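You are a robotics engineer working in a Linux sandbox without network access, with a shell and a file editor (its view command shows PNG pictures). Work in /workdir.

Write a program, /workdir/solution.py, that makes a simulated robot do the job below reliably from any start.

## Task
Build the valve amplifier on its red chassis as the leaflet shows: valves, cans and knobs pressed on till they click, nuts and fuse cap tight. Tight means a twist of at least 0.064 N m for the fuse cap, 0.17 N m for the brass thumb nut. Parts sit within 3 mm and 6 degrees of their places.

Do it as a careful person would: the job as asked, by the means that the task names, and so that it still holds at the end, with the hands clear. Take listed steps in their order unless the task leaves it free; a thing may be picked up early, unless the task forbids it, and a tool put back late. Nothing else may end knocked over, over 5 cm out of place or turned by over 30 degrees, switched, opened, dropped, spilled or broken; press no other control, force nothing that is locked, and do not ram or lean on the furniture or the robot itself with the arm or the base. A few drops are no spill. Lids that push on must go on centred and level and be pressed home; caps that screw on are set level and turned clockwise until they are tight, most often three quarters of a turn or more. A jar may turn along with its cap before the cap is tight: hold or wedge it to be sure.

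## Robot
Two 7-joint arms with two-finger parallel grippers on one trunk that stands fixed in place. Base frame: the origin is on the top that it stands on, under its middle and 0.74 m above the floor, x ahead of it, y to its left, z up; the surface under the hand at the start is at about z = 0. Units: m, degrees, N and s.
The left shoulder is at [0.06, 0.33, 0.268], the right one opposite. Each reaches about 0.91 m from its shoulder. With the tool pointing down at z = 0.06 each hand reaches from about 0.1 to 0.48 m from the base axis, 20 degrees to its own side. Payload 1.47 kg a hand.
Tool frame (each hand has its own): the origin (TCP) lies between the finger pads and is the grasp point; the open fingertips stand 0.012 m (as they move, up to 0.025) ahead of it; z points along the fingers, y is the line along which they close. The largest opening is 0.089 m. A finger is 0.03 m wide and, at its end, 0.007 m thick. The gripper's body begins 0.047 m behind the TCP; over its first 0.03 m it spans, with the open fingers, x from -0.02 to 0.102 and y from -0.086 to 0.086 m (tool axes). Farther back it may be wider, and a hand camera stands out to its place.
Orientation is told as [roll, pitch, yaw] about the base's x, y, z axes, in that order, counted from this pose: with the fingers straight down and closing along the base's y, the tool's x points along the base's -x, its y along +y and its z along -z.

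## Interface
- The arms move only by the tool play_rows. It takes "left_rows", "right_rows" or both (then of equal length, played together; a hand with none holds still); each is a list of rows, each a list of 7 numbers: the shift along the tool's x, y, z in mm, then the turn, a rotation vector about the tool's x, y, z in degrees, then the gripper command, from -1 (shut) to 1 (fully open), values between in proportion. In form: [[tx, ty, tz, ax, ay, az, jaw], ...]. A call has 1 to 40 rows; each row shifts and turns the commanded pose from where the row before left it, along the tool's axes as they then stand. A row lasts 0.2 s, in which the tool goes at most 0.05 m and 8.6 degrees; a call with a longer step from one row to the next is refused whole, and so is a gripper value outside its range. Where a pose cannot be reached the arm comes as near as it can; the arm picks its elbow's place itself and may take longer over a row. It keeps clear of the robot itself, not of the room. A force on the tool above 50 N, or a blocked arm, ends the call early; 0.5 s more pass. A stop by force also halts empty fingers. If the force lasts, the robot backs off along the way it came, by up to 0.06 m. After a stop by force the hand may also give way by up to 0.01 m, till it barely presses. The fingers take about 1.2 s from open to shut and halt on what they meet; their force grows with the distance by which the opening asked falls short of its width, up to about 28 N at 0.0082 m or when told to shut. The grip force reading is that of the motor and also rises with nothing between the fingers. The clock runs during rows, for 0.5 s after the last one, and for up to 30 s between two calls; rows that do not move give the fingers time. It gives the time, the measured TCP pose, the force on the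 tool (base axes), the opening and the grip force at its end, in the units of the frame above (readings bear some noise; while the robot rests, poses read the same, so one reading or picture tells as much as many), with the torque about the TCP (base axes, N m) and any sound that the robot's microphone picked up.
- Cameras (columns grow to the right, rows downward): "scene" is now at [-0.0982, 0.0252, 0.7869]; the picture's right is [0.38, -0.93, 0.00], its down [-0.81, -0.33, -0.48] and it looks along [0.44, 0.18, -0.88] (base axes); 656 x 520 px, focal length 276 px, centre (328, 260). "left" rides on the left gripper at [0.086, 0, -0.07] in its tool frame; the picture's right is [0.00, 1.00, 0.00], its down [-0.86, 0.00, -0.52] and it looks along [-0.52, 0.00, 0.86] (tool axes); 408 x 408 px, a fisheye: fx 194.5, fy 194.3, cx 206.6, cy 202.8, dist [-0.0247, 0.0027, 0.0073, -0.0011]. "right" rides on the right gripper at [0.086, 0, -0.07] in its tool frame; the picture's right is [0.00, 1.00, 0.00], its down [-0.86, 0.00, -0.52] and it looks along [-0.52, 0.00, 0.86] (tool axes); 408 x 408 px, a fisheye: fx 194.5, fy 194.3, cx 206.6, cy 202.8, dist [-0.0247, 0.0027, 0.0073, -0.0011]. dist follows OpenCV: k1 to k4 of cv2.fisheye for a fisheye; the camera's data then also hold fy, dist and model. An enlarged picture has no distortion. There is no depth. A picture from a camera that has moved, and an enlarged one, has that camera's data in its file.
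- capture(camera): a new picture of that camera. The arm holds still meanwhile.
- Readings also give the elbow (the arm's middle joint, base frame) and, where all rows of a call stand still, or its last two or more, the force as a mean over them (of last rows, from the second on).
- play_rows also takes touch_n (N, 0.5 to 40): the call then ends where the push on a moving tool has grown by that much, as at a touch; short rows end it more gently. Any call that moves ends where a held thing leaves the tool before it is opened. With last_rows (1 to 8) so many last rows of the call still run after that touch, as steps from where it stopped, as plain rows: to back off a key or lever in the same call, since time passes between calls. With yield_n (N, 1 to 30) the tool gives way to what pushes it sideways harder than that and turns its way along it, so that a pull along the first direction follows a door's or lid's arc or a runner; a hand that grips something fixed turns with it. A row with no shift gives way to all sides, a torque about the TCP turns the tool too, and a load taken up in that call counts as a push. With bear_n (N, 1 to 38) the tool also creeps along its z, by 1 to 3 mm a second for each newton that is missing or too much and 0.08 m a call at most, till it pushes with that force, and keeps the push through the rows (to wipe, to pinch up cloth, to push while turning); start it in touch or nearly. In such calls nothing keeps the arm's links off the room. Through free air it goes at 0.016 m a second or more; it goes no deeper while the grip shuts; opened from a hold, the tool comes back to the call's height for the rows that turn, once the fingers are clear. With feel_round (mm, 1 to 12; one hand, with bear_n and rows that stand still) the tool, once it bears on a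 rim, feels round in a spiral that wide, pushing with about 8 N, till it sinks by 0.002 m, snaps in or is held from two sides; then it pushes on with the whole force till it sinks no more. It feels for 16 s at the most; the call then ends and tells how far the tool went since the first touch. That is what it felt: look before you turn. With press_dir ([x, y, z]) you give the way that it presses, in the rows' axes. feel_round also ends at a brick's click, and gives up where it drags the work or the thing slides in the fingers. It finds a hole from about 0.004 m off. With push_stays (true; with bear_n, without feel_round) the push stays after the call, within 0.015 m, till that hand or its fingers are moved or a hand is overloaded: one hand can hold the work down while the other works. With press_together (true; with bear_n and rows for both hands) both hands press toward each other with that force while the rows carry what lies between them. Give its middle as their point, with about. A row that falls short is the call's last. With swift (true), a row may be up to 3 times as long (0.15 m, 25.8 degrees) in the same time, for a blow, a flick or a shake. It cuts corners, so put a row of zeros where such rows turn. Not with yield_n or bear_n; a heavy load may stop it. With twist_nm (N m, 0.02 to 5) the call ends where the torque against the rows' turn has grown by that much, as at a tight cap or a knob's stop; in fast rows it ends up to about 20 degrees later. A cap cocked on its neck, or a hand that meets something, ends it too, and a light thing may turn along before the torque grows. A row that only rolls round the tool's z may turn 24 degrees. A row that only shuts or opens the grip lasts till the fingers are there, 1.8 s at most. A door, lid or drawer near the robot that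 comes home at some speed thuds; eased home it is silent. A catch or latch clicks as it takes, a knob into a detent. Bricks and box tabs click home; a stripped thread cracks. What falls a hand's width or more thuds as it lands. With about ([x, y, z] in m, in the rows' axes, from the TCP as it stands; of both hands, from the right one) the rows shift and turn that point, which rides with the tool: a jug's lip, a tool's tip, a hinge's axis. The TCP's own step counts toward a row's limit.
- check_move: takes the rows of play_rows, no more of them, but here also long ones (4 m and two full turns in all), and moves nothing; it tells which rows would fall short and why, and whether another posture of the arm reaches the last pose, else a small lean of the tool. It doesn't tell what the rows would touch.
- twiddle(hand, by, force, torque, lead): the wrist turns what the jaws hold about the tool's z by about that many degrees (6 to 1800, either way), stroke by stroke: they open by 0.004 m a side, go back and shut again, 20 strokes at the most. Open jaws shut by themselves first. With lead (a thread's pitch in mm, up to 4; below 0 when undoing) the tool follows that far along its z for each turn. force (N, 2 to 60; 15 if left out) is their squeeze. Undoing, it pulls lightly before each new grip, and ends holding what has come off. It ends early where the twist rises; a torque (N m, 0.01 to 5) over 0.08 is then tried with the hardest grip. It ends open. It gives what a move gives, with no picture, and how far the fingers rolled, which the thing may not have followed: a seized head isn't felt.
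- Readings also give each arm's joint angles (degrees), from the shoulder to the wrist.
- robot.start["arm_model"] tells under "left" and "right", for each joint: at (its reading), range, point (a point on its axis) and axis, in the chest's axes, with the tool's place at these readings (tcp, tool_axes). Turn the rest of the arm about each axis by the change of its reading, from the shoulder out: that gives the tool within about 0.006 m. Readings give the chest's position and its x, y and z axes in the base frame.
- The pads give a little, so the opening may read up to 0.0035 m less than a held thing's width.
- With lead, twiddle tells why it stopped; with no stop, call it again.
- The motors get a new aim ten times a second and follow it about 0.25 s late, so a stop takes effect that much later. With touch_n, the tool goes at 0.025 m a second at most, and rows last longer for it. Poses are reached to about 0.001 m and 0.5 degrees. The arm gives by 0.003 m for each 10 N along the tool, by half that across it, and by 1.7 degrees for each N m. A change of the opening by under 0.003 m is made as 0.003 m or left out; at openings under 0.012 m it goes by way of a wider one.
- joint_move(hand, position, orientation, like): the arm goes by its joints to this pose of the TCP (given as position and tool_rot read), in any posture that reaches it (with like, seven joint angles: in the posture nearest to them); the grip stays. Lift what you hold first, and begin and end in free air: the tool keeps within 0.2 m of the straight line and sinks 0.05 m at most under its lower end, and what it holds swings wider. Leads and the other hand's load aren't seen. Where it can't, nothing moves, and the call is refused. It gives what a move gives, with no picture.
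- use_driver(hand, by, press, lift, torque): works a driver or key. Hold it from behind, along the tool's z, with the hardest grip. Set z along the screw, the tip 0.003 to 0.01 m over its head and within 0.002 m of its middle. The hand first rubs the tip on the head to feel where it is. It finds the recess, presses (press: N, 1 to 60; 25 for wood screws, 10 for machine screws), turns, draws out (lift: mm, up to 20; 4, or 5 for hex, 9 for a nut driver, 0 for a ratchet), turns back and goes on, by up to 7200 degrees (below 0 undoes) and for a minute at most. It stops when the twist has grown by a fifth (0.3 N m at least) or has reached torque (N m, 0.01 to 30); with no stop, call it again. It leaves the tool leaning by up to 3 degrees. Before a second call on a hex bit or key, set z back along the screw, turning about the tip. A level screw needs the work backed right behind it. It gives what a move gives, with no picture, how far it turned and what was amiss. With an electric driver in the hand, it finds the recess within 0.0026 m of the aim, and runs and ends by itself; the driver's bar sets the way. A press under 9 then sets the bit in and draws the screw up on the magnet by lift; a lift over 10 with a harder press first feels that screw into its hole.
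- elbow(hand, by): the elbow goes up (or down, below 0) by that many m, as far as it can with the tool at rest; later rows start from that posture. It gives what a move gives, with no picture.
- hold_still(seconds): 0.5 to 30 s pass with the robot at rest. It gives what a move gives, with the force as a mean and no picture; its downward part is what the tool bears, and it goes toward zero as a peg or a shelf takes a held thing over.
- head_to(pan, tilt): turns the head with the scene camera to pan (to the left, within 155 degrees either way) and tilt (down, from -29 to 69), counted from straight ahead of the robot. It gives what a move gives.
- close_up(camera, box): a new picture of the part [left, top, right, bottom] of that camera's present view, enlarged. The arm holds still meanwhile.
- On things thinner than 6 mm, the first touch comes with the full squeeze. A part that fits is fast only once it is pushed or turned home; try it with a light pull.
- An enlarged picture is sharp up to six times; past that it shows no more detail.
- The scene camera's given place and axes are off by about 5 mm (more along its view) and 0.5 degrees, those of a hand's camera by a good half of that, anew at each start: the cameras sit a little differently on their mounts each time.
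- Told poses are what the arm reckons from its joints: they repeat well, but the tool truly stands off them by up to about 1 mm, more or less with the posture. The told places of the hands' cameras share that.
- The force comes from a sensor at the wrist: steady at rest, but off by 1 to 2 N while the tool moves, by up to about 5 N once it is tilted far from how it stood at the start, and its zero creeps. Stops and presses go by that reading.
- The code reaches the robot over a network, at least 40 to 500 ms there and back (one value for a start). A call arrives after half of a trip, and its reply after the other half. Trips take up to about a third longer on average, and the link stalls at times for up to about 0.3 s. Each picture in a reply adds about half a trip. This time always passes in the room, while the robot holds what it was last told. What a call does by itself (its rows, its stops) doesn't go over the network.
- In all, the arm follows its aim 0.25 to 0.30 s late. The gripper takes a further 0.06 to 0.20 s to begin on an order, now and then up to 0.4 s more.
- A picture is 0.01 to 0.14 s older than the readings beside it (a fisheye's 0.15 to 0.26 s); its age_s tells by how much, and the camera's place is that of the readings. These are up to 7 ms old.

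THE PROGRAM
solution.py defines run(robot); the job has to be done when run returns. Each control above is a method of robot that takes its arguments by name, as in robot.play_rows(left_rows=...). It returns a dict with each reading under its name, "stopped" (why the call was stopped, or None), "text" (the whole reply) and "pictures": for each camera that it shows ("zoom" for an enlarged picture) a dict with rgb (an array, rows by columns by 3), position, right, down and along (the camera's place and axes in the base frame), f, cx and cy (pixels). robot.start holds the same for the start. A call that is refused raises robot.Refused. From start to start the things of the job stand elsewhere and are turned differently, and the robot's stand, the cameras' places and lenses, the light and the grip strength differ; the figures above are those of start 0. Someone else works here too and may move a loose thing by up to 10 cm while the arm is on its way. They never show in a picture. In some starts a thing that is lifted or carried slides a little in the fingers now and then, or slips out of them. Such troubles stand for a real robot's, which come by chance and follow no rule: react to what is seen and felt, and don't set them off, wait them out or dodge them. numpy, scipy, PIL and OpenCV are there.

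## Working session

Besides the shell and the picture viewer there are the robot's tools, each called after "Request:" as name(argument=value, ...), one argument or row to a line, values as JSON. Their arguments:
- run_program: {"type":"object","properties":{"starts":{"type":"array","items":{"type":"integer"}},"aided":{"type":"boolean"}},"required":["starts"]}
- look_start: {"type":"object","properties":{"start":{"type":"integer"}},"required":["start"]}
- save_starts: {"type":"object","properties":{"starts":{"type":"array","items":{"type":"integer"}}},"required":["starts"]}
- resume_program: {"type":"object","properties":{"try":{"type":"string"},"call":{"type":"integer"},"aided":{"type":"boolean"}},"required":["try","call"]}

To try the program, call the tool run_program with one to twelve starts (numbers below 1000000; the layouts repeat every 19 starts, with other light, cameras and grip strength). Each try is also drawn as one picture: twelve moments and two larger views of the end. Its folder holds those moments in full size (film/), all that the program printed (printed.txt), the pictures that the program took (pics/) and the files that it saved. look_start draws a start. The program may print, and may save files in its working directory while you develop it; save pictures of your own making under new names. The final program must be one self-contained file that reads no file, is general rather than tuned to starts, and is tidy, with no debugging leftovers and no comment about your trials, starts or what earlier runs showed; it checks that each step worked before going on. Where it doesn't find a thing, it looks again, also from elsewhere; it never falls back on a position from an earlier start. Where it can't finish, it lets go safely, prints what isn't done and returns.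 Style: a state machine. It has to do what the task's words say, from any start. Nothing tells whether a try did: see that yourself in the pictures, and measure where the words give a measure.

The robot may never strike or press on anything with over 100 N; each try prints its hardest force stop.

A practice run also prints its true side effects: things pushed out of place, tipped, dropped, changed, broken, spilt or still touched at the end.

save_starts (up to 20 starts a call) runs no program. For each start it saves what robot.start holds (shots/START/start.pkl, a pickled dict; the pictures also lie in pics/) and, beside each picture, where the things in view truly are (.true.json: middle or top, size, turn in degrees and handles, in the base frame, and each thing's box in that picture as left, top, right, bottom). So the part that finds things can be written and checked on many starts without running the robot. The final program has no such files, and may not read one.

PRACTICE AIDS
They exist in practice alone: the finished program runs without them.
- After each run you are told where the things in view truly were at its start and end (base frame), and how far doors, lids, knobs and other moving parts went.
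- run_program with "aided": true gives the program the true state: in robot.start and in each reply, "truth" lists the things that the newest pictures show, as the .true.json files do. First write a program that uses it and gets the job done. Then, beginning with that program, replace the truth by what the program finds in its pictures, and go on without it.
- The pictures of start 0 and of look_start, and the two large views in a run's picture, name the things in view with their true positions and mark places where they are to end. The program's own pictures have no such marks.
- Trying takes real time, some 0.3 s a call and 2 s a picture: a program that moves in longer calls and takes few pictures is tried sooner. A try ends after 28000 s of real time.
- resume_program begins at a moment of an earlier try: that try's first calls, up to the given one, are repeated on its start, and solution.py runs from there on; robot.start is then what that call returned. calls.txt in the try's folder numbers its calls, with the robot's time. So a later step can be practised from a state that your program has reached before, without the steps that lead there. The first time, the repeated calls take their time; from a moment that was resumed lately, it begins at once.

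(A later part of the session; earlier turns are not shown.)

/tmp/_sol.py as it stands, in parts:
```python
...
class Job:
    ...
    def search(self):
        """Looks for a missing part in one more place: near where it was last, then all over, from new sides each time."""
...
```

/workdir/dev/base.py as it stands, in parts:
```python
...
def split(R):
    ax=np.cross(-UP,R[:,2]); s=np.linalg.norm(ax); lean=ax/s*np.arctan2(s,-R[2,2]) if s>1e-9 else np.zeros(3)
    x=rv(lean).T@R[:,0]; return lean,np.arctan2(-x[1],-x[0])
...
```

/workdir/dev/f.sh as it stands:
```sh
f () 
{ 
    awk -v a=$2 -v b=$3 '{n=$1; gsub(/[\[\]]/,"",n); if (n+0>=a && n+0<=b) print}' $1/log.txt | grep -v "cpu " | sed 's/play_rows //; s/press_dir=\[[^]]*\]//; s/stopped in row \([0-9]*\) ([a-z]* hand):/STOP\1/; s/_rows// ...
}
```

View /workdir/pics/m.png

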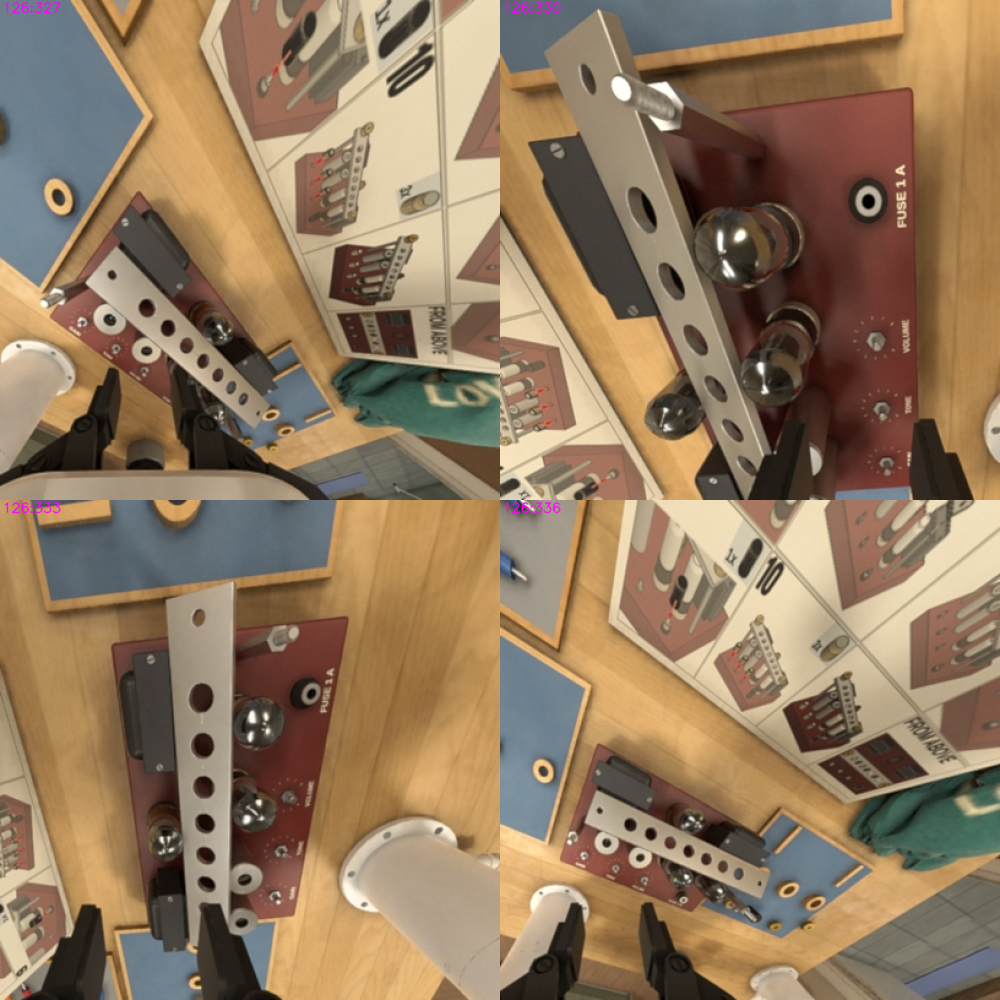

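```bash
cd /workdir/runs; . ../dev/f.sh; echo 130; f 030_start130 866 885 200 | grep -v "check_move\|close_up\|== "; echo 132; f 030_start132 824 842 200| grep -v "check_move\|close_up\|== "; echo 131; f 030_start131 310 330 200| grep -v "check_move\|close_up\|== "
```

```text
130
868 1627.7 left=14 swift=True  L [394.1,446.6,143.1] [-0.1,-0.2,-40.2] F[-0.5,0.5,0.1] T[-0.06,-0.05,0.04] w33.1/0.1 q[-27,-16,8,148,3,48,118]
   [869] INSPECT knob [352.4 401.5  18.9] -> [352.1 401.2  18.5] [0.0, 0.0, 1.0] s1.78 err[ 0.1  0.2 -0.5] tilt 0/0
871 1633.4 left=16 swift=True  L [350.8,401.5,63.3] [0.0,-0.1,69.8] F[0.1,0.9,-0.6] T[-0.13,0.04,0.03] w39.1/0.0 q[12,-15,-29,163,-14,32,-114]
872 1636.4 left=10 touch_n=4  L [352.1,400.9,36.4] [0.0,-0.1,69.8] F[-0.1,0.5,-0.3] T[-0.07,0.0,0.03] w39.1/0.0 q[15,-8,-31,163,-11,24,-116]
873 1638.1 left=1  L [352.1,400.9,36.4] [0.0,-0.1,70.3] F[-0.3,0.5,-0.2] T[-0.07,-0.03,0.03] w0.0/21.4 q[15,-8,-31,163,-11,24,-116]
   [873] SETBACK the fingers did not close on the part as they should
874 1639.6 left=1  L [352.1,400.9,36.3] [0.0,-0.1,70.3] F[-0.2,0.4,-0.1] T[-0.06,-0.02,0.03] w8.0/0.0 q[15,-8,-31,163,-11,24,-116]
875 1641.2 left=3  L [351.7,401.3,96.5] [0.0,-0.2,70.3] F[-0.2,0.3,-0.5] T[-0.04,-0.01,0.03] w8.0/0.0 q[11,-22,-27,161,-16,40,-112]
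877 1645.4 left=14 swift=True  L [384.1,435.4,141.6] [-0.2,-0.1,-49.9] F[-0.1,0.5,-0.4] T[-0.06,-0.01,0.04] w8.0/0.1 q[-27,-18,9,150,4,48,109]
880 1650.2 left=14 swift=True  L [405.9,381.4,141.5] [0.1,-0.2,69.8] F[-0.3,0.9,-0.4] T[-0.12,-0.04,0.03] w8.0/0.0 q[11,-17,-19,149,-8,48,-113]
   [881] INSPECT knob [352.1 401.2  18.5] -> None
883 1654.4 left=9 swift=True  L [331.9,453.8,176.3] [0.2,-0.3,-150.1] F[0.1,0.7,-0.1] T[-0.1,0.03,0.03] w8.0/0.0 q[-21,-31,-4,154,-2,57,7]
132
825 1406.7 left=15 swift=True  L [214.9,526.5,143.7] [0.1,0.0,-1.6] F[0.4,-0.2,0.1] T[0.06,0.06,0.01] w32.8/0.0 q[-87,-48,36,164,30,62,102]
   [826] INSPECT knob [196.3 451.   19.1] -> [195.9 451.3  18.5] [0.0, 0.0, 1.0] s1.46 err[-0.1  0.3 -0.5] tilt 0/0
828 1411.5 left=10 swift=True  L [198.0,453.6,66.9] [-0.2,-15.0,-140.2] F[0.4,-0.8,0.3] T[0.17,0.06,0.01] w38.8/0.0 q[-54,-29,16,171,9,53,-8]
829 1414.0 left=9 touch_n=4  L [198.6,453.2,39.5] [-0.3,-15.0,-140.1] F[0.3,-0.4,0.2] T[0.1,0.04,0.02] w38.8/0.1 q[-55,-22,16,172,8,44,-7]
830 1415.6 left=1  L [198.6,453.3,39.5] [-0.3,-15.0,-139.6] F[0.4,-0.5,0.2] T[0.12,0.04,0.02] w0.0/22.6 q[-55,-22,16,172,8,44,-7]
   [830] SETBACK the fingers did not close on the part as they should
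831 1417.3 left=1  L [198.6,453.3,39.5] [-0.3,-15.0,-139.6] F[0.2,-0.5,0.1] T[0.12,0.03,0.02] w8.0/0.1 q[-55,-22,16,172,8,44,-7]
832 1418.6 left=3  L [198.1,453.0,99.4] [0.2,-14.9,-139.8] F[0.4,-0.6,0.1] T[0.12,0.05,0.0] w8.0/0.1 q[-55,-36,15,169,9,62,-9]
834 1421.4 left=8 swift=True  L [249.9,460.0,142.3] [0.0,0.0,100.1] F[0.4,-0.3,0.0] T[0.06,0.06,0.02] w8.0/0.0 q[-27,-47,-8,169,-7,58,-109]
837 1425.9 left=15 swift=True  L [213.2,528.2,142.7] [-0.1,0.2,0.0] F[0.4,-0.1,0.2] T[0.04,0.06,0.02] w8.0/0.1 q[-91,-50,39,164,33,63,101]
   [838] INSPECT knob [195.9 451.3  18.5] -> None
840 1429.1 left=7 swift=True  L [235.9,461.0,176.0] [-0.2,0.2,-100.1] F[0.2,0.0,0.2] T[0.01,0.04,0.03] w8.0/0.2 q[-59,-56,21,165,18,70,26]
131
311 447.0 right=8 swift=True  R [186.5,-128.3,141.5] [-0.2,-0.4,-79.7] F[-0.3,-0.1,0.0] T[0.01,-0.04,0.0] w38.0/0.1 q[52,-44,6,167,5,56,-46]
   [312] INSPECT thumb nut [ 249.7 -111.5   16.9] -> [ 249.6 -110.4   16. ] [0.0, 0.0, 1.0] s1.94 err[-0.4  1.6  0. ] tilt 0/0
314 450.1 right=7 swift=True  R [249.5,-110.6,58.8] [0.2,-0.2,-0.1] F[-0.1,0.2,0.0] T[-0.03,-0.02,0.0] w41.2/0.0 q[64,-15,-17,165,-9,30,-124]
315 452.3 right=8 touch_n=4  R [249.5,-110.6,37.5] [0.1,0.3,-0.1] F[-0.4,0.0,0.3] T[0.0,-0.07,0.0] w41.2/0.1 q[66,-10,-18,165,-7,24,-126]
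316 453.9 right=1  R [249.5,-110.6,37.4] [0.1,0.3,-0.1] F[-0.4,0.2,0.4] T[-0.03,-0.06,0.0] w0.0/16.4 q[66,-10,-18,165,-7,24,-126]
   [316] SETBACK the fingers did not close on the part as they should
317 455.1 right=1  R [249.5,-110.6,37.4] [0.1,0.3,-0.1] F[-0.4,0.2,0.4] T[-0.03,-0.05,0.0] w8.0/0.1 q[66,-10,-18,165,-7,24,-126]
318 456.2 right=3  R [249.5,-110.3,97.2] [0.1,0.2,-0.1] F[-0.2,0.1,-0.4] T[-0.02,-0.03,-0.01] w8.0/0.0 q[64,-23,-16,163,-9,40,-124]
320 459.9 right=14 swift=True  R [237.7,-78.0,141.2] [-0.2,-0.1,119.9] F[-0.2,0.4,-0.2] T[-0.05,-0.03,0.0] w8.0/0.1 q[24,-29,31,156,19,51,100]
323 463.6 right=14 swift=True  R [187.2,-50.4,141.4] [-0.3,-0.1,0.1] F[-0.2,-0.2,-0.1] T[0.03,-0.04,0.0] w8.0/0.0 q[72,-25,-6,156,-4,49,-112]
   [324] INSPECT thumb nut [ 190.8 -101.4   16.6] -> [ 191.  -100.9   15.2] [0.0, 0.0, 1.0] s2.05 err[-0.   1.1 -0.8] tilt 0/0
326 466.2 right=5 swift=True  R [191.0,-101.7,58.3] [0.2,0.3,29.9] F[-0.5,0.3,0.3] T[-0.04,-0.07,0.01] w40.0/0.0 q[73,-21,-16,170,-11,31,-143]
327 468.4 right=8 touch_n=4  R [190.8,-99.7,35.8] [0.0,-0.1,29.9] F[-0.5,0.1,0.2] T[-0.01,-0.08,0.0] w40.0/0.1 q[74,-14,-17,170,-10,24,-142]
328 469.8 right=1  R [190.9,-99.6,35.9] [0.0,-0.1,29.9] F[-0.5,0.0,0.3] T[0.0,-0.06,0.0] w22.4/27.6 q[74,-14,-17,170,-10,24,-142]
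329 470.8 right=2  R [191.1,-100.4,85.8] [0.0,-0.2,29.9] F[-0.2,0.3,-0.4] T[-0.03,-0.04,0.0] w22.4/28.1 q[73,-27,-15,168,-11,39,-142]
   [329]  R phi-0[-4,33]x1
```

```bash
cd /workdir/runs; . ../dev/f.sh; echo 124; f 030_start124 855 862 250 | grep -v "check_move\|close_up\|== "; f 030_start124 895 904 250 | grep -v "close_up\|== "; f 030_start124 915 1003 300 | grep  "SURVEY\|INSPECT "|grep -v ==;  echo 127; f 030_start127 153 160 230| grep -v "check_move\|close_up\|== "; echo 128; f 030_start128 306 326 230| grep -v "check_move\|close_up\|== "
```

```text
124
855 1710.4 left=2  L [385.3,465.8,86.7] [0.1,0.1,70.1] F[-0.3,1.3,-0.4] T[-0.15,-0.05,-0.02] w22.9/27.8 q[-2,-8,-22,152,-5,36,-129] stops so far: 1
   [855]  L phi0[-7,30]x-0
857 1715.4 left=16 swift=True  L [323.1,281.4,228.3] [0.1,-0.1,-49.8] F[-0.3,1.3,-0.5] T[-0.16,-0.05,-0.02] w7.6/25.5 q[-36,-54,37,150,30,79,111] stops so far: 1
   [858] CHASSIS 290.3 230.3 -146.45 ([0.29, 0.231, 0.077], -146.0) 
860 1719.0 left=5 swift=True  L [295.5,304.0,108.0] [0.1,0.0,-60.1] F[-0.3,1.4,-0.3] T[-0.17,-0.05,-0.01] w7.6/25.5 q[-30,-48,42,170,37,56,99] stops so far: 1
   [860] SETBACK the part left the fingers
861 1720.7 left=1  L [295.7,304.0,108.2] [0.1,0.0,-60.0] F[-0.3,1.3,-0.1] T[-0.15,-0.05,-0.01] w32.3/0.1 q[-30,-48,42,170,37,56,99] stops so far: 1
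862 1722.3 left=3  L [295.9,303.7,169.0] [0.2,-0.1,-60.0] F[0.0,1.1,-0.2] T[-0.13,-0.02,-0.03] w32.3/0.0 q[-31,-56,35,163,31,70,99] stops so far: 1
895 1788.8 right=3 bear_n=32  feel_round=4  R [299.5,304.6,84.3] [-7.3,3.6,-64.0] F[0.6,0.9,0.9] T[-0.16,0.07,0.01] w22.9/27.7 q[57,56,20,58,-9,71,-45] the right tool went since the first touch: [0.0028, 0.0015, -0.0076] stops so far: 1 STOP3 it sank
896 1791.9 right=10 bear_n=38   R [299.3,305.4,83.5] [-7.7,4.1,-63.9] F[-6.9,-20.0,37.5] T[-0.69,0.62,0.01] w22.9/27.5 q[56,57,20,57,-9,71,-45] stops so far: 1
897 1793.2 right=1 touch_n=4  R [299.1,305.1,84.0] [-7.5,4.1,-63.8] F[0.2,-0.3,3.2] T[-0.17,0.16,-0.01] w22.9/28.0 q[56,56,20,58,-9,70,-45] stops so far: 1 STOP1 the force on the tool changed by as much as was asked
898 1794.7 right=1  R [299.5,305.5,83.3] [-7.0,3.6,-63.8] F[1.5,1.5,2.9] T[-0.15,0.13,-0.01] w33.2/0.0 q[57,56,20,58,-9,70,-45] stops so far: 1
899 1796.1 right=2  R [299.6,305.0,118.7] [-7.1,3.5,-63.7] F[0.5,0.5,-0.4] T[-0.12,0.1,0.01] w33.2/0.0 q[57,55,20,55,-9,75,-45] stops so far: 1
900 1796.1 check_move right=17  every row is in reach
901 1805.7 right=17 swift=True  R [398.7,-454.5,266.0] [-0.2,-0.2,159.9] F[0.2,0.3,0.3] T[-0.09,0.05,0.0] w33.2/0.1 q[-1,-23,-17,132,-7,70,6] stops so far: 1
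   [901] SETBACK the right hand did not get there: out of reach
902 1805.7 check_move left=5  every row is in reach
903 1808.6 left=5 swift=True  L [208.7,509.1,141.9] [0.0,0.0,-175.5] F[-0.3,1.4,0.0] T[-0.18,-0.05,-0.02] w32.3/0.0 q[-29,-48,-23,168,-20,60,-30] stops so far: 1
   [935] SURVEY []
   [949] SURVEY []
   [961] SURVEY []
   [967] SURVEY [('knob', [260, 298, 61], 1.42)]
   [973] INSPECT knob [259.8 298.1  60.8] -> [260.2 298.3  56.9] [0.9, -0.43, 0.04] s2.01 err[ 0.2 -0.7  0.9] tilt 88/86
127
154 226.7 left=7 swift=True  L [378.6,648.8,280.7] [-0.3,-0.1,-135.1] F[0.2,-0.4,0.0] T[0.07,0.04,0.01] w39.3/0.1 q[-46,-5,1,114,0,71,0]
155 228.9 joint_move hand=left position=[0.38, 0.65, 0.28] orientation=[-0.3, -0.1, -135.1] like=[25.0, -5.36, -70.02, 114.28, -0.0, 71.08, -0.0]  L [378.1,649.0,281.0] [-0.4,0.1,-135.1] F[0.3,-0.5,0.0] T[0.07,0.05,0.01] w39.3/0.1
157 234.2 right=21 swift=True  R [222.2,321.1,55.9] [2.4,10.0,99.8] F[0.6,0.1,0.6] T[-0.01,0.09,-0.01] w72.8/0.0 q[64,71,38,39,-36,88,168]
158 236.9 right=10 touch_n=4  R [221.7,321.9,33.6] [2.5,10.0,99.9] F[0.7,0.3,0.4] T[-0.04,0.11,-0.01] w72.8/0.2 q[64,73,37,39,-36,86,168]
   [158] SETBACK the fingers met something on their way to the part
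159 238.2 right=2  R [221.6,322.6,93.5] [2.5,10.0,99.9] F[0.9,0.0,0.5] T[0.01,0.12,-0.02] w72.8/0.1 q[67,70,36,32,-34,94,166]
128
306 536.1 right=17 swift=True  R [210.7,94.7,346.2] [0.1,-0.1,-9.9] F[0.8,0.5,-2.0] T[-0.09,0.12,0.0] w38.1/27.3 q[51,-6,18,104,2,82,-101]
   [307] CHASSIS 276.5 224.5 -90.13 ([0.275, 0.225, 0.077], -90.0) 
309 540.2 right=9 swift=True  R [271.7,224.3,193.3] [0.0,0.0,-90.2] F[0.5,0.1,-1.7] T[-0.03,0.07,0.0] w38.1/27.7 q[60,26,11,89,-5,66,-17]
   [310] HOLD phi90[-15,15]x0  err[-0.3  0.4 -0.5] tilt 90/0 -> phi90[-15,15]x0  err[-0.3  0.4 -0.5] tilt 90/0
311 542.8 right=6 touch_n=4  R [271.7,224.3,176.6] [0.0,-0.1,-90.2] F[0.4,0.4,-1.9] T[-0.07,0.06,0.01] w38.1/27.8 q[60,27,11,90,-6,64,-17]
312 546.1 right=12 bear_n=3   R [271.4,225.0,170.5] [-0.1,0.5,-90.3] F[-1.3,1.6,1.4] T[0.25,0.09,-0.07] w38.1/27.6 q[60,27,11,92,-6,62,-17]
313 548.9 right=3 bear_n=6  feel_round=4  R [271.6,224.6,163.2] [0.1,0.5,-90.2] F[0.3,0.2,2.5] T[-0.22,0.15,-0.11] w38.1/27.4 q[60,27,11,92,-6,61,-17] the right tool went since the first touch: [0.0, -0.0005, -0.0071] STOP3 it san
314 552.5 right=14 bear_n=6   R [271.6,224.9,163.2] [0.0,0.5,-90.2] F[-0.6,-2.0,5.4] T[-0.08,0.08,0.0] w38.1/27.4 q[60,27,12,92,-6,61,-17]
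315 556.2 right=14 bear_n=6   R [271.1,224.8,160.4] [-0.2,0.2,-90.0] F[-0.3,2.9,1.7] T[-0.36,0.06,0.06] w38.1/28.2 q[60,28,12,92,-6,61,-17]
   [316] HOLD phi90[-15,15]x0  err[ 0.   1.  -0.4] tilt 90/3 -> phi90[-15,15]x0  err[ 0.   1.  -0.4] tilt 90/3
   [316] SETBACK the part did not go home
317 558.2 right=3  R [270.8,224.0,217.6] [0.1,0.5,-90.2] F[0.5,0.4,-1.5] T[-0.08,0.08,0.01] w38.1/27.1 q[59,24,12,87,-5,69,-17]
   [318] HOLD phi90[-15,15]x0  err[-0.2  0.3 -1.2] tilt 90/3 -> phi90[-15,15]x0  err[-0.2  0.3 -1.2] tilt 90/3
320 562.1 right=8 swift=True  R [211.1,95.1,348.7] [-0.1,-0.1,-10.3] F[0.8,0.3,-1.8] T[-0.05,0.13,0.0] w38.1/28.2 q[50,-6,19,103,2,82,-101]
   [321] CHASSIS 276.5 224.5 -90.15 ([0.275, 0.225, 0.077], -90.0) 
323 565.7 right=8 swift=True  R [271.2,224.6,193.4] [-0.2,0.3,-90.1] F[0.6,0.2,-1.8] T[-0.03,0.09,0.0] w38.1/27.6 q[59,26,13,89,-6,66,-17]
   [324] HOLD phi90[-15,15]x0  err[ 0.1  0.8 -0.4] tilt 90/3 -> phi90[-15,15]x0  err[ 0.1  0.8 -0.4] tilt 90/3
325 568.4 right=6 touch_n=4  R [271.7,224.6,176.5] [0.0,-0.2,-90.1] F[0.2,0.8,-1.0] T[-0.21,0.09,-0.04] w38.1/27.6 q[59,27,12,90,-6,64,-17]
326 571.6 right=12 bear_n=3   R [271.7,225.3,165.6] [0.0,0.4,-90.3] F[-0.8,1.0,1.5] T[0.2,0.09,-0.18] w38.1/27.3 q[59,27,12,92,-6,62,-17]
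```

```bash
cd /workdir/runs; . ../dev/f.sh; f 030_start124 884 897 420 | grep -v "check_move\|close_up\|== " | sed 's/stops so far: 1//; s/q\[[^]]*\]//'; for r in 027* 028* 030*; do echo $r $(grep -c "snap" $r/log.txt) $(grep -c "bear_n=38" $r/log.txt) $(grep "bear_n=38" $r/log.txt | grep -c snap) $(grep -A1 "bear_n=38" $r/log.txt | grep -c "touch_n"); done | awk '$2!=10 || $3>0' | tr '\n' ';'; grep -h snap 030_start137/log.txt | head -2 | cut -c200-600
```

```text
884 1761.8 left=1  L [350.7,60.2,248.7] [-0.6,75.3,89.6] F[0.0,1.7,0.0] T[-0.03,-0.02,-0.02] w32.3/0.0  
885 1763.3 left=2  L [350.4,119.2,263.5] [-0.6,75.4,89.7] F[0.1,1.5,-0.1] T[-0.04,-0.02,-0.04] w32.3/0.0  
   [885]  R phi0[-0,37]x-0
887 1767.2 left=10 swift=True  L [380.5,648.0,281.2] [-0.2,0.0,-135.1] F[-0.2,1.2,0.1] T[-0.15,-0.04,-0.02] w32.3/0.1  
889 1770.6 right=9 swift=True  R [281.3,264.2,230.6] [0.4,0.3,-79.9] F[0.2,0.8,0.1] T[-0.17,0.05,0.0] w22.9/27.8  
   [890] CHASSIS 290.5 230.1 -146.44 ([0.29, 0.231, 0.077], -146.0) 
892 1774.4 right=5 swift=True  R [296.5,302.2,115.0] [-0.3,0.2,-60.1] F[0.7,0.4,0.6] T[-0.09,0.12,-0.01] w22.9/28.0  
   [893] HOLD phi0[-0,37]x-0  err[-0.5  1.  -1.6] tilt 0/3 -> phi0[-0,37]x-0  err[-0.5  1.  -1.6] tilt 0/3
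894 1777.5 right=6 touch_n=4  R [296.3,302.6,98.5] [0.1,0.0,-59.6] F[0.3,0.9,0.0] T[-0.17,0.07,0.0] w22.9/27.5  
895 1788.8 right=3 bear_n=32  feel_round=4  R [299.5,304.6,84.3] [-7.3,3.6,-64.0] F[0.6,0.9,0.9] T[-0.16,0.07,0.01] w22.9/27.7  the right tool went since the first touch: [0.0028, 0.0015, -0.0076]  STOP3 it sank and bears again, or is held from two sides
896 1791.9 right=10 bear_n=38   R [299.3,305.4,83.5] [-7.7,4.1,-63.9] F[-6.9,-20.0,37.5] T[-0.69,0.62,0.01] w22.9/27.5  
897 1793.2 right=1 touch_n=4  R [299.1,305.1,84.0] [-7.5,4.1,-63.8] F[0.2,-0.3,3.2] T[-0.17,0.16,-0.01] w22.9/28.0   STOP1 the force on the tool changed by as much as was asked
027_start101 7 0 0 0;027_start102 7 0 0 0;027_start112 7 1 1 0;028_start123 10 1 1 0;028_start124 7 1 1 0;028_start125 10 1 0 0;028_start126 7 2 2 0;028_start127 3 0 0 0;028_start128 7 0 0 0;028_start130 7 1 1 0;028_start131 0 0 0 0;028_start136 4 1 1 0;030_start124 9 2 1 1;030_start126 7 1 1 0;030_start127 10 1 1 0;030_start128 10 1 1 0;030_start137 11 1 1 0;030_start138 10 1 1 0;he left tool went since the first touch: [-0.0008, 0.0008, -0.0112] heard: snap stopped in row 3 (left hand): it sank and bears again, or is held from two sides
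e left tool went since the first touch: [0.0001, -0.0009, -0.008] heard: snap stopped in row 3 (left hand): it sank and bears again, or is held from two sides
```

```bash
cd /workdir/runs; . ../dev/f.sh; f 030_start124 887 904 600 | grep "^[0-9]" | grep -v close_up | sed 's/stops so far: 1//; s/F\[.*\] w/w/' | cut -c1-170; grep -n "snap" 030_start137/log.txt | cut -c1-90; grep -n "^89[5-9]\|^90[01]" 030_start124/calls.txt | cut -c1-250
```

```text
887 1767.2 left=10 swift=True  L [380.5,648.0,281.2] [-0.2,0.0,-135.1] w32.3/0.1 q[-25,-5,-19,114,-2,71,2] 
888 1767.2 check_move right=9  every row is in reach
889 1770.6 right=9 swift=True  R [281.3,264.2,230.6] [0.4,0.3,-79.9] w22.9/27.8 q[60,34,15,70,-9,76,-26] 
891 1770.6 check_move right=8  every row is in reach
892 1774.4 right=5 swift=True  R [296.5,302.2,115.0] [-0.3,0.2,-60.1] w22.9/28.0 q[59,50,17,64,-14,68,-44] 
894 1777.5 right=6 touch_n=4  R [296.3,302.6,98.5] [0.1,0.0,-59.6] w22.9/27.5 q[59,50,17,66,-14,66,-44] 
895 1788.8 right=3 bear_n=32  feel_round=4  R [299.5,304.6,84.3] [-7.3,3.6,-64.0] w22.9/27.7 q[57,56,20,58,-9,71,-45] the right tool went since the first touch: [0.0028, 
896 1791.9 right=10 bear_n=38   R [299.3,305.4,83.5] [-7.7,4.1,-63.9] w22.9/27.5 q[56,57,20,57,-9,71,-45] 
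897 1793.2 right=1 touch_n=4  R [299.1,305.1,84.0] [-7.5,4.1,-63.8] w22.9/28.0 q[56,56,20,58,-9,70,-45]  STOP1 the force on the tool changed by as much as was asked
898 1794.7 right=1  R [299.5,305.5,83.3] [-7.0,3.6,-63.8] w33.2/0.0 q[57,56,20,58,-9,70,-45] 
899 1796.1 right=2  R [299.6,305.0,118.7] [-7.1,3.5,-63.7] w33.2/0.0 q[57,55,20,55,-9,75,-45] 
900 1796.1 check_move right=17  every row is in reach
901 1805.7 right=17 swift=True  R [398.7,-454.5,266.0] [-0.2,-0.2,159.9] w33.2/0.1 q[-1,-23,-17,132,-7,70,6] 
902 1805.7 check_move left=5  every row is in reach
903 1808.6 left=5 swift=True  L [208.7,509.1,141.9] [0.0,0.0,-175.5] w32.3/0.0 q[-29,-48,-23,168,-20,60,-30] 
109:83 114.7 play_rows left_rows=3 bear_n=28 press_dir=[0.01, 0.0, 1.0] feel_round=4  L [2
164:118 168.7 play_rows left_rows=3 bear_n=28 press_dir=[0.01, 0.0, 1.0] feel_round=4  L [
202:142 210.2 play_rows right_rows=3 bear_n=28 press_dir=[-0.01, -0.0, 1.0] feel_round=4  
240:166 259.3 play_rows left_rows=3 bear_n=28 press_dir=[0.71, 0.0, 0.71] feel_round=4  L 
295:201 321.5 play_rows right_rows=3 bear_n=28 press_dir=[-0.0, -0.0, 1.0] feel_round=4  R
352:238 385.7 play_rows right_rows=3 bear_n=28 press_dir=[-0.0, 0.01, 1.0] feel_round=4  R
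408:274 460.4 play_rows right_rows=10 bear_n=38 press_dir=[0.0, 0.01, 1.0]  R [333.6,210.2
409:275 461.9 play_rows right_rows=1  R [332.2,210.7,76.1] [-0.5,1.1,-141.7] F[-2.3,0.4,-0
954:715 1335.5 play_rows left_rows=3 bear_n=32 press_dir=[0.27, -0.01, 0.96] feel_round=4 
989:736 1371.8 play_rows left_rows=3 bear_n=32 press_dir=[0.26, -0.0, 0.97] feel_round=4  
1024:757 1407.7 play_rows left_rows=3 bear_n=32 press_dir=[-0.71, -0.0, 0.7] feel_round=4 
895:895 1788.8 s play_rows
896:896 1791.9 s play_rows
897:897 1793.2 s play_rows
898:898 1794.7 s play_rows
899:899 1796.1 s play_rows
900:900 1801.3 s check_move
901:901 1805.7 s play_rows
```

```bash
cd /workdir/runs; python - <<'EOF'
import glob,re,numpy as np
from scipy.spatial.transform import Rotation as Ro
n=0
for f in sorted(glob.glob('02[78]*/log.txt')+glob.glob('030*/log.txt')):
    st='';L=open(f).read().split('\n')
    for i,l in enumerate(L):
        m=re.search(r'== (\w+) (.*)',l)
        if m: st=m.groups()
        if 'touch_n=4' in l and st[0] in('PICK','PUT_DOWN'):
            rot=eval(re.search(r'[LR] \[[^]]*\] (\[[^]]*\])',l).group(1)); R=Ro.from_euler('xyz',rot,degrees=True).as_matrix(); n+=1
            a=np.degrees(np.arcsin(abs(R[2,1])))
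            if a>17: print(f[:12],l.split()[0],st,f'{a:.0f}','STOP' if 'stopped' in l else '',[x.strip()[:60] for x in L[i+1:i+5] if 'SETBACK' in x or ' phi' in x or ' end' in x][:1])
print(n)
EOF
```

```text
027_start101 56 ('PICK', 'rectifier') 20  ['[58]  R phi90[-27,3]x12']
027_start110 108 ('PICK', 'second power valve') 20  ['[110]  R phi-90[-28,2]x-13']
027_start113 88 ('PICK', 'first power valve') 20  ['[90]  R phi-90[-24,6]x-9']
027_start118 141 ('PICK', 'first small valve') 20  ['[143]  L phi-90[-37,-7]x-22']
028_start123 109 ('PICK', 'second power valve') 20  ['[111]  R phi-105[-18,21]x6']
028_start125 501 ('PICK', 'fuse cap') 20  ['[503]  R phi-90[-33,-3]x-18']
028_start126 122 ('PICK', 'second power valve') 20  ['[124]  R phi-105[-37,1]x-14']
028_start127 203 ('PICK', 'first small valve') 30 STOP ['[203] SETBACK the fingers met something on their way to the ']
028_start127 234 ('PICK', 'first small valve') 30 STOP ['[234] SETBACK the fingers met something on their way to the ']
028_start127 265 ('PICK', 'first small valve') 30 STOP ['[265] SETBACK the fingers met something on their way to the ']
028_start133 174 ('PICK', 'second small valve') 20  ['[176]  L phi-90[-37,-7]x-22']
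028_start134 88 ('PICK', 'first power valve') 20  ['[90]  R phi-135[-55,-7]x-8']
028_start135 56 ('PICK', 'rectifier') 20  ['[58]  R phi-105[-26,12]x-2']
030_start124 976 ('PICK', 'right knob') 20  ['[978]  L phi-90[-35,-5]x-20']
030_start127 219 ('PICK', 'second small valve') 20  ['[221]  L phi-90[-36,-6]x-21']
030_start129 123 ('PICK', 'second power valve') 20  ['[125]  R phi-90[-28,2]x-13']
030_start132 96 ('PICK', 'first power valve') 20  ['[98]  R phi-90[-23,7]x-8']
030_start137 402 ('PICK', 'second nut') 17  ['[404]  L phi15[-2,42]x-4']
030_start139 65 ('PICK', 'rectifier') 20  ['[67]  R phi90[-27,3]x12']
472
```

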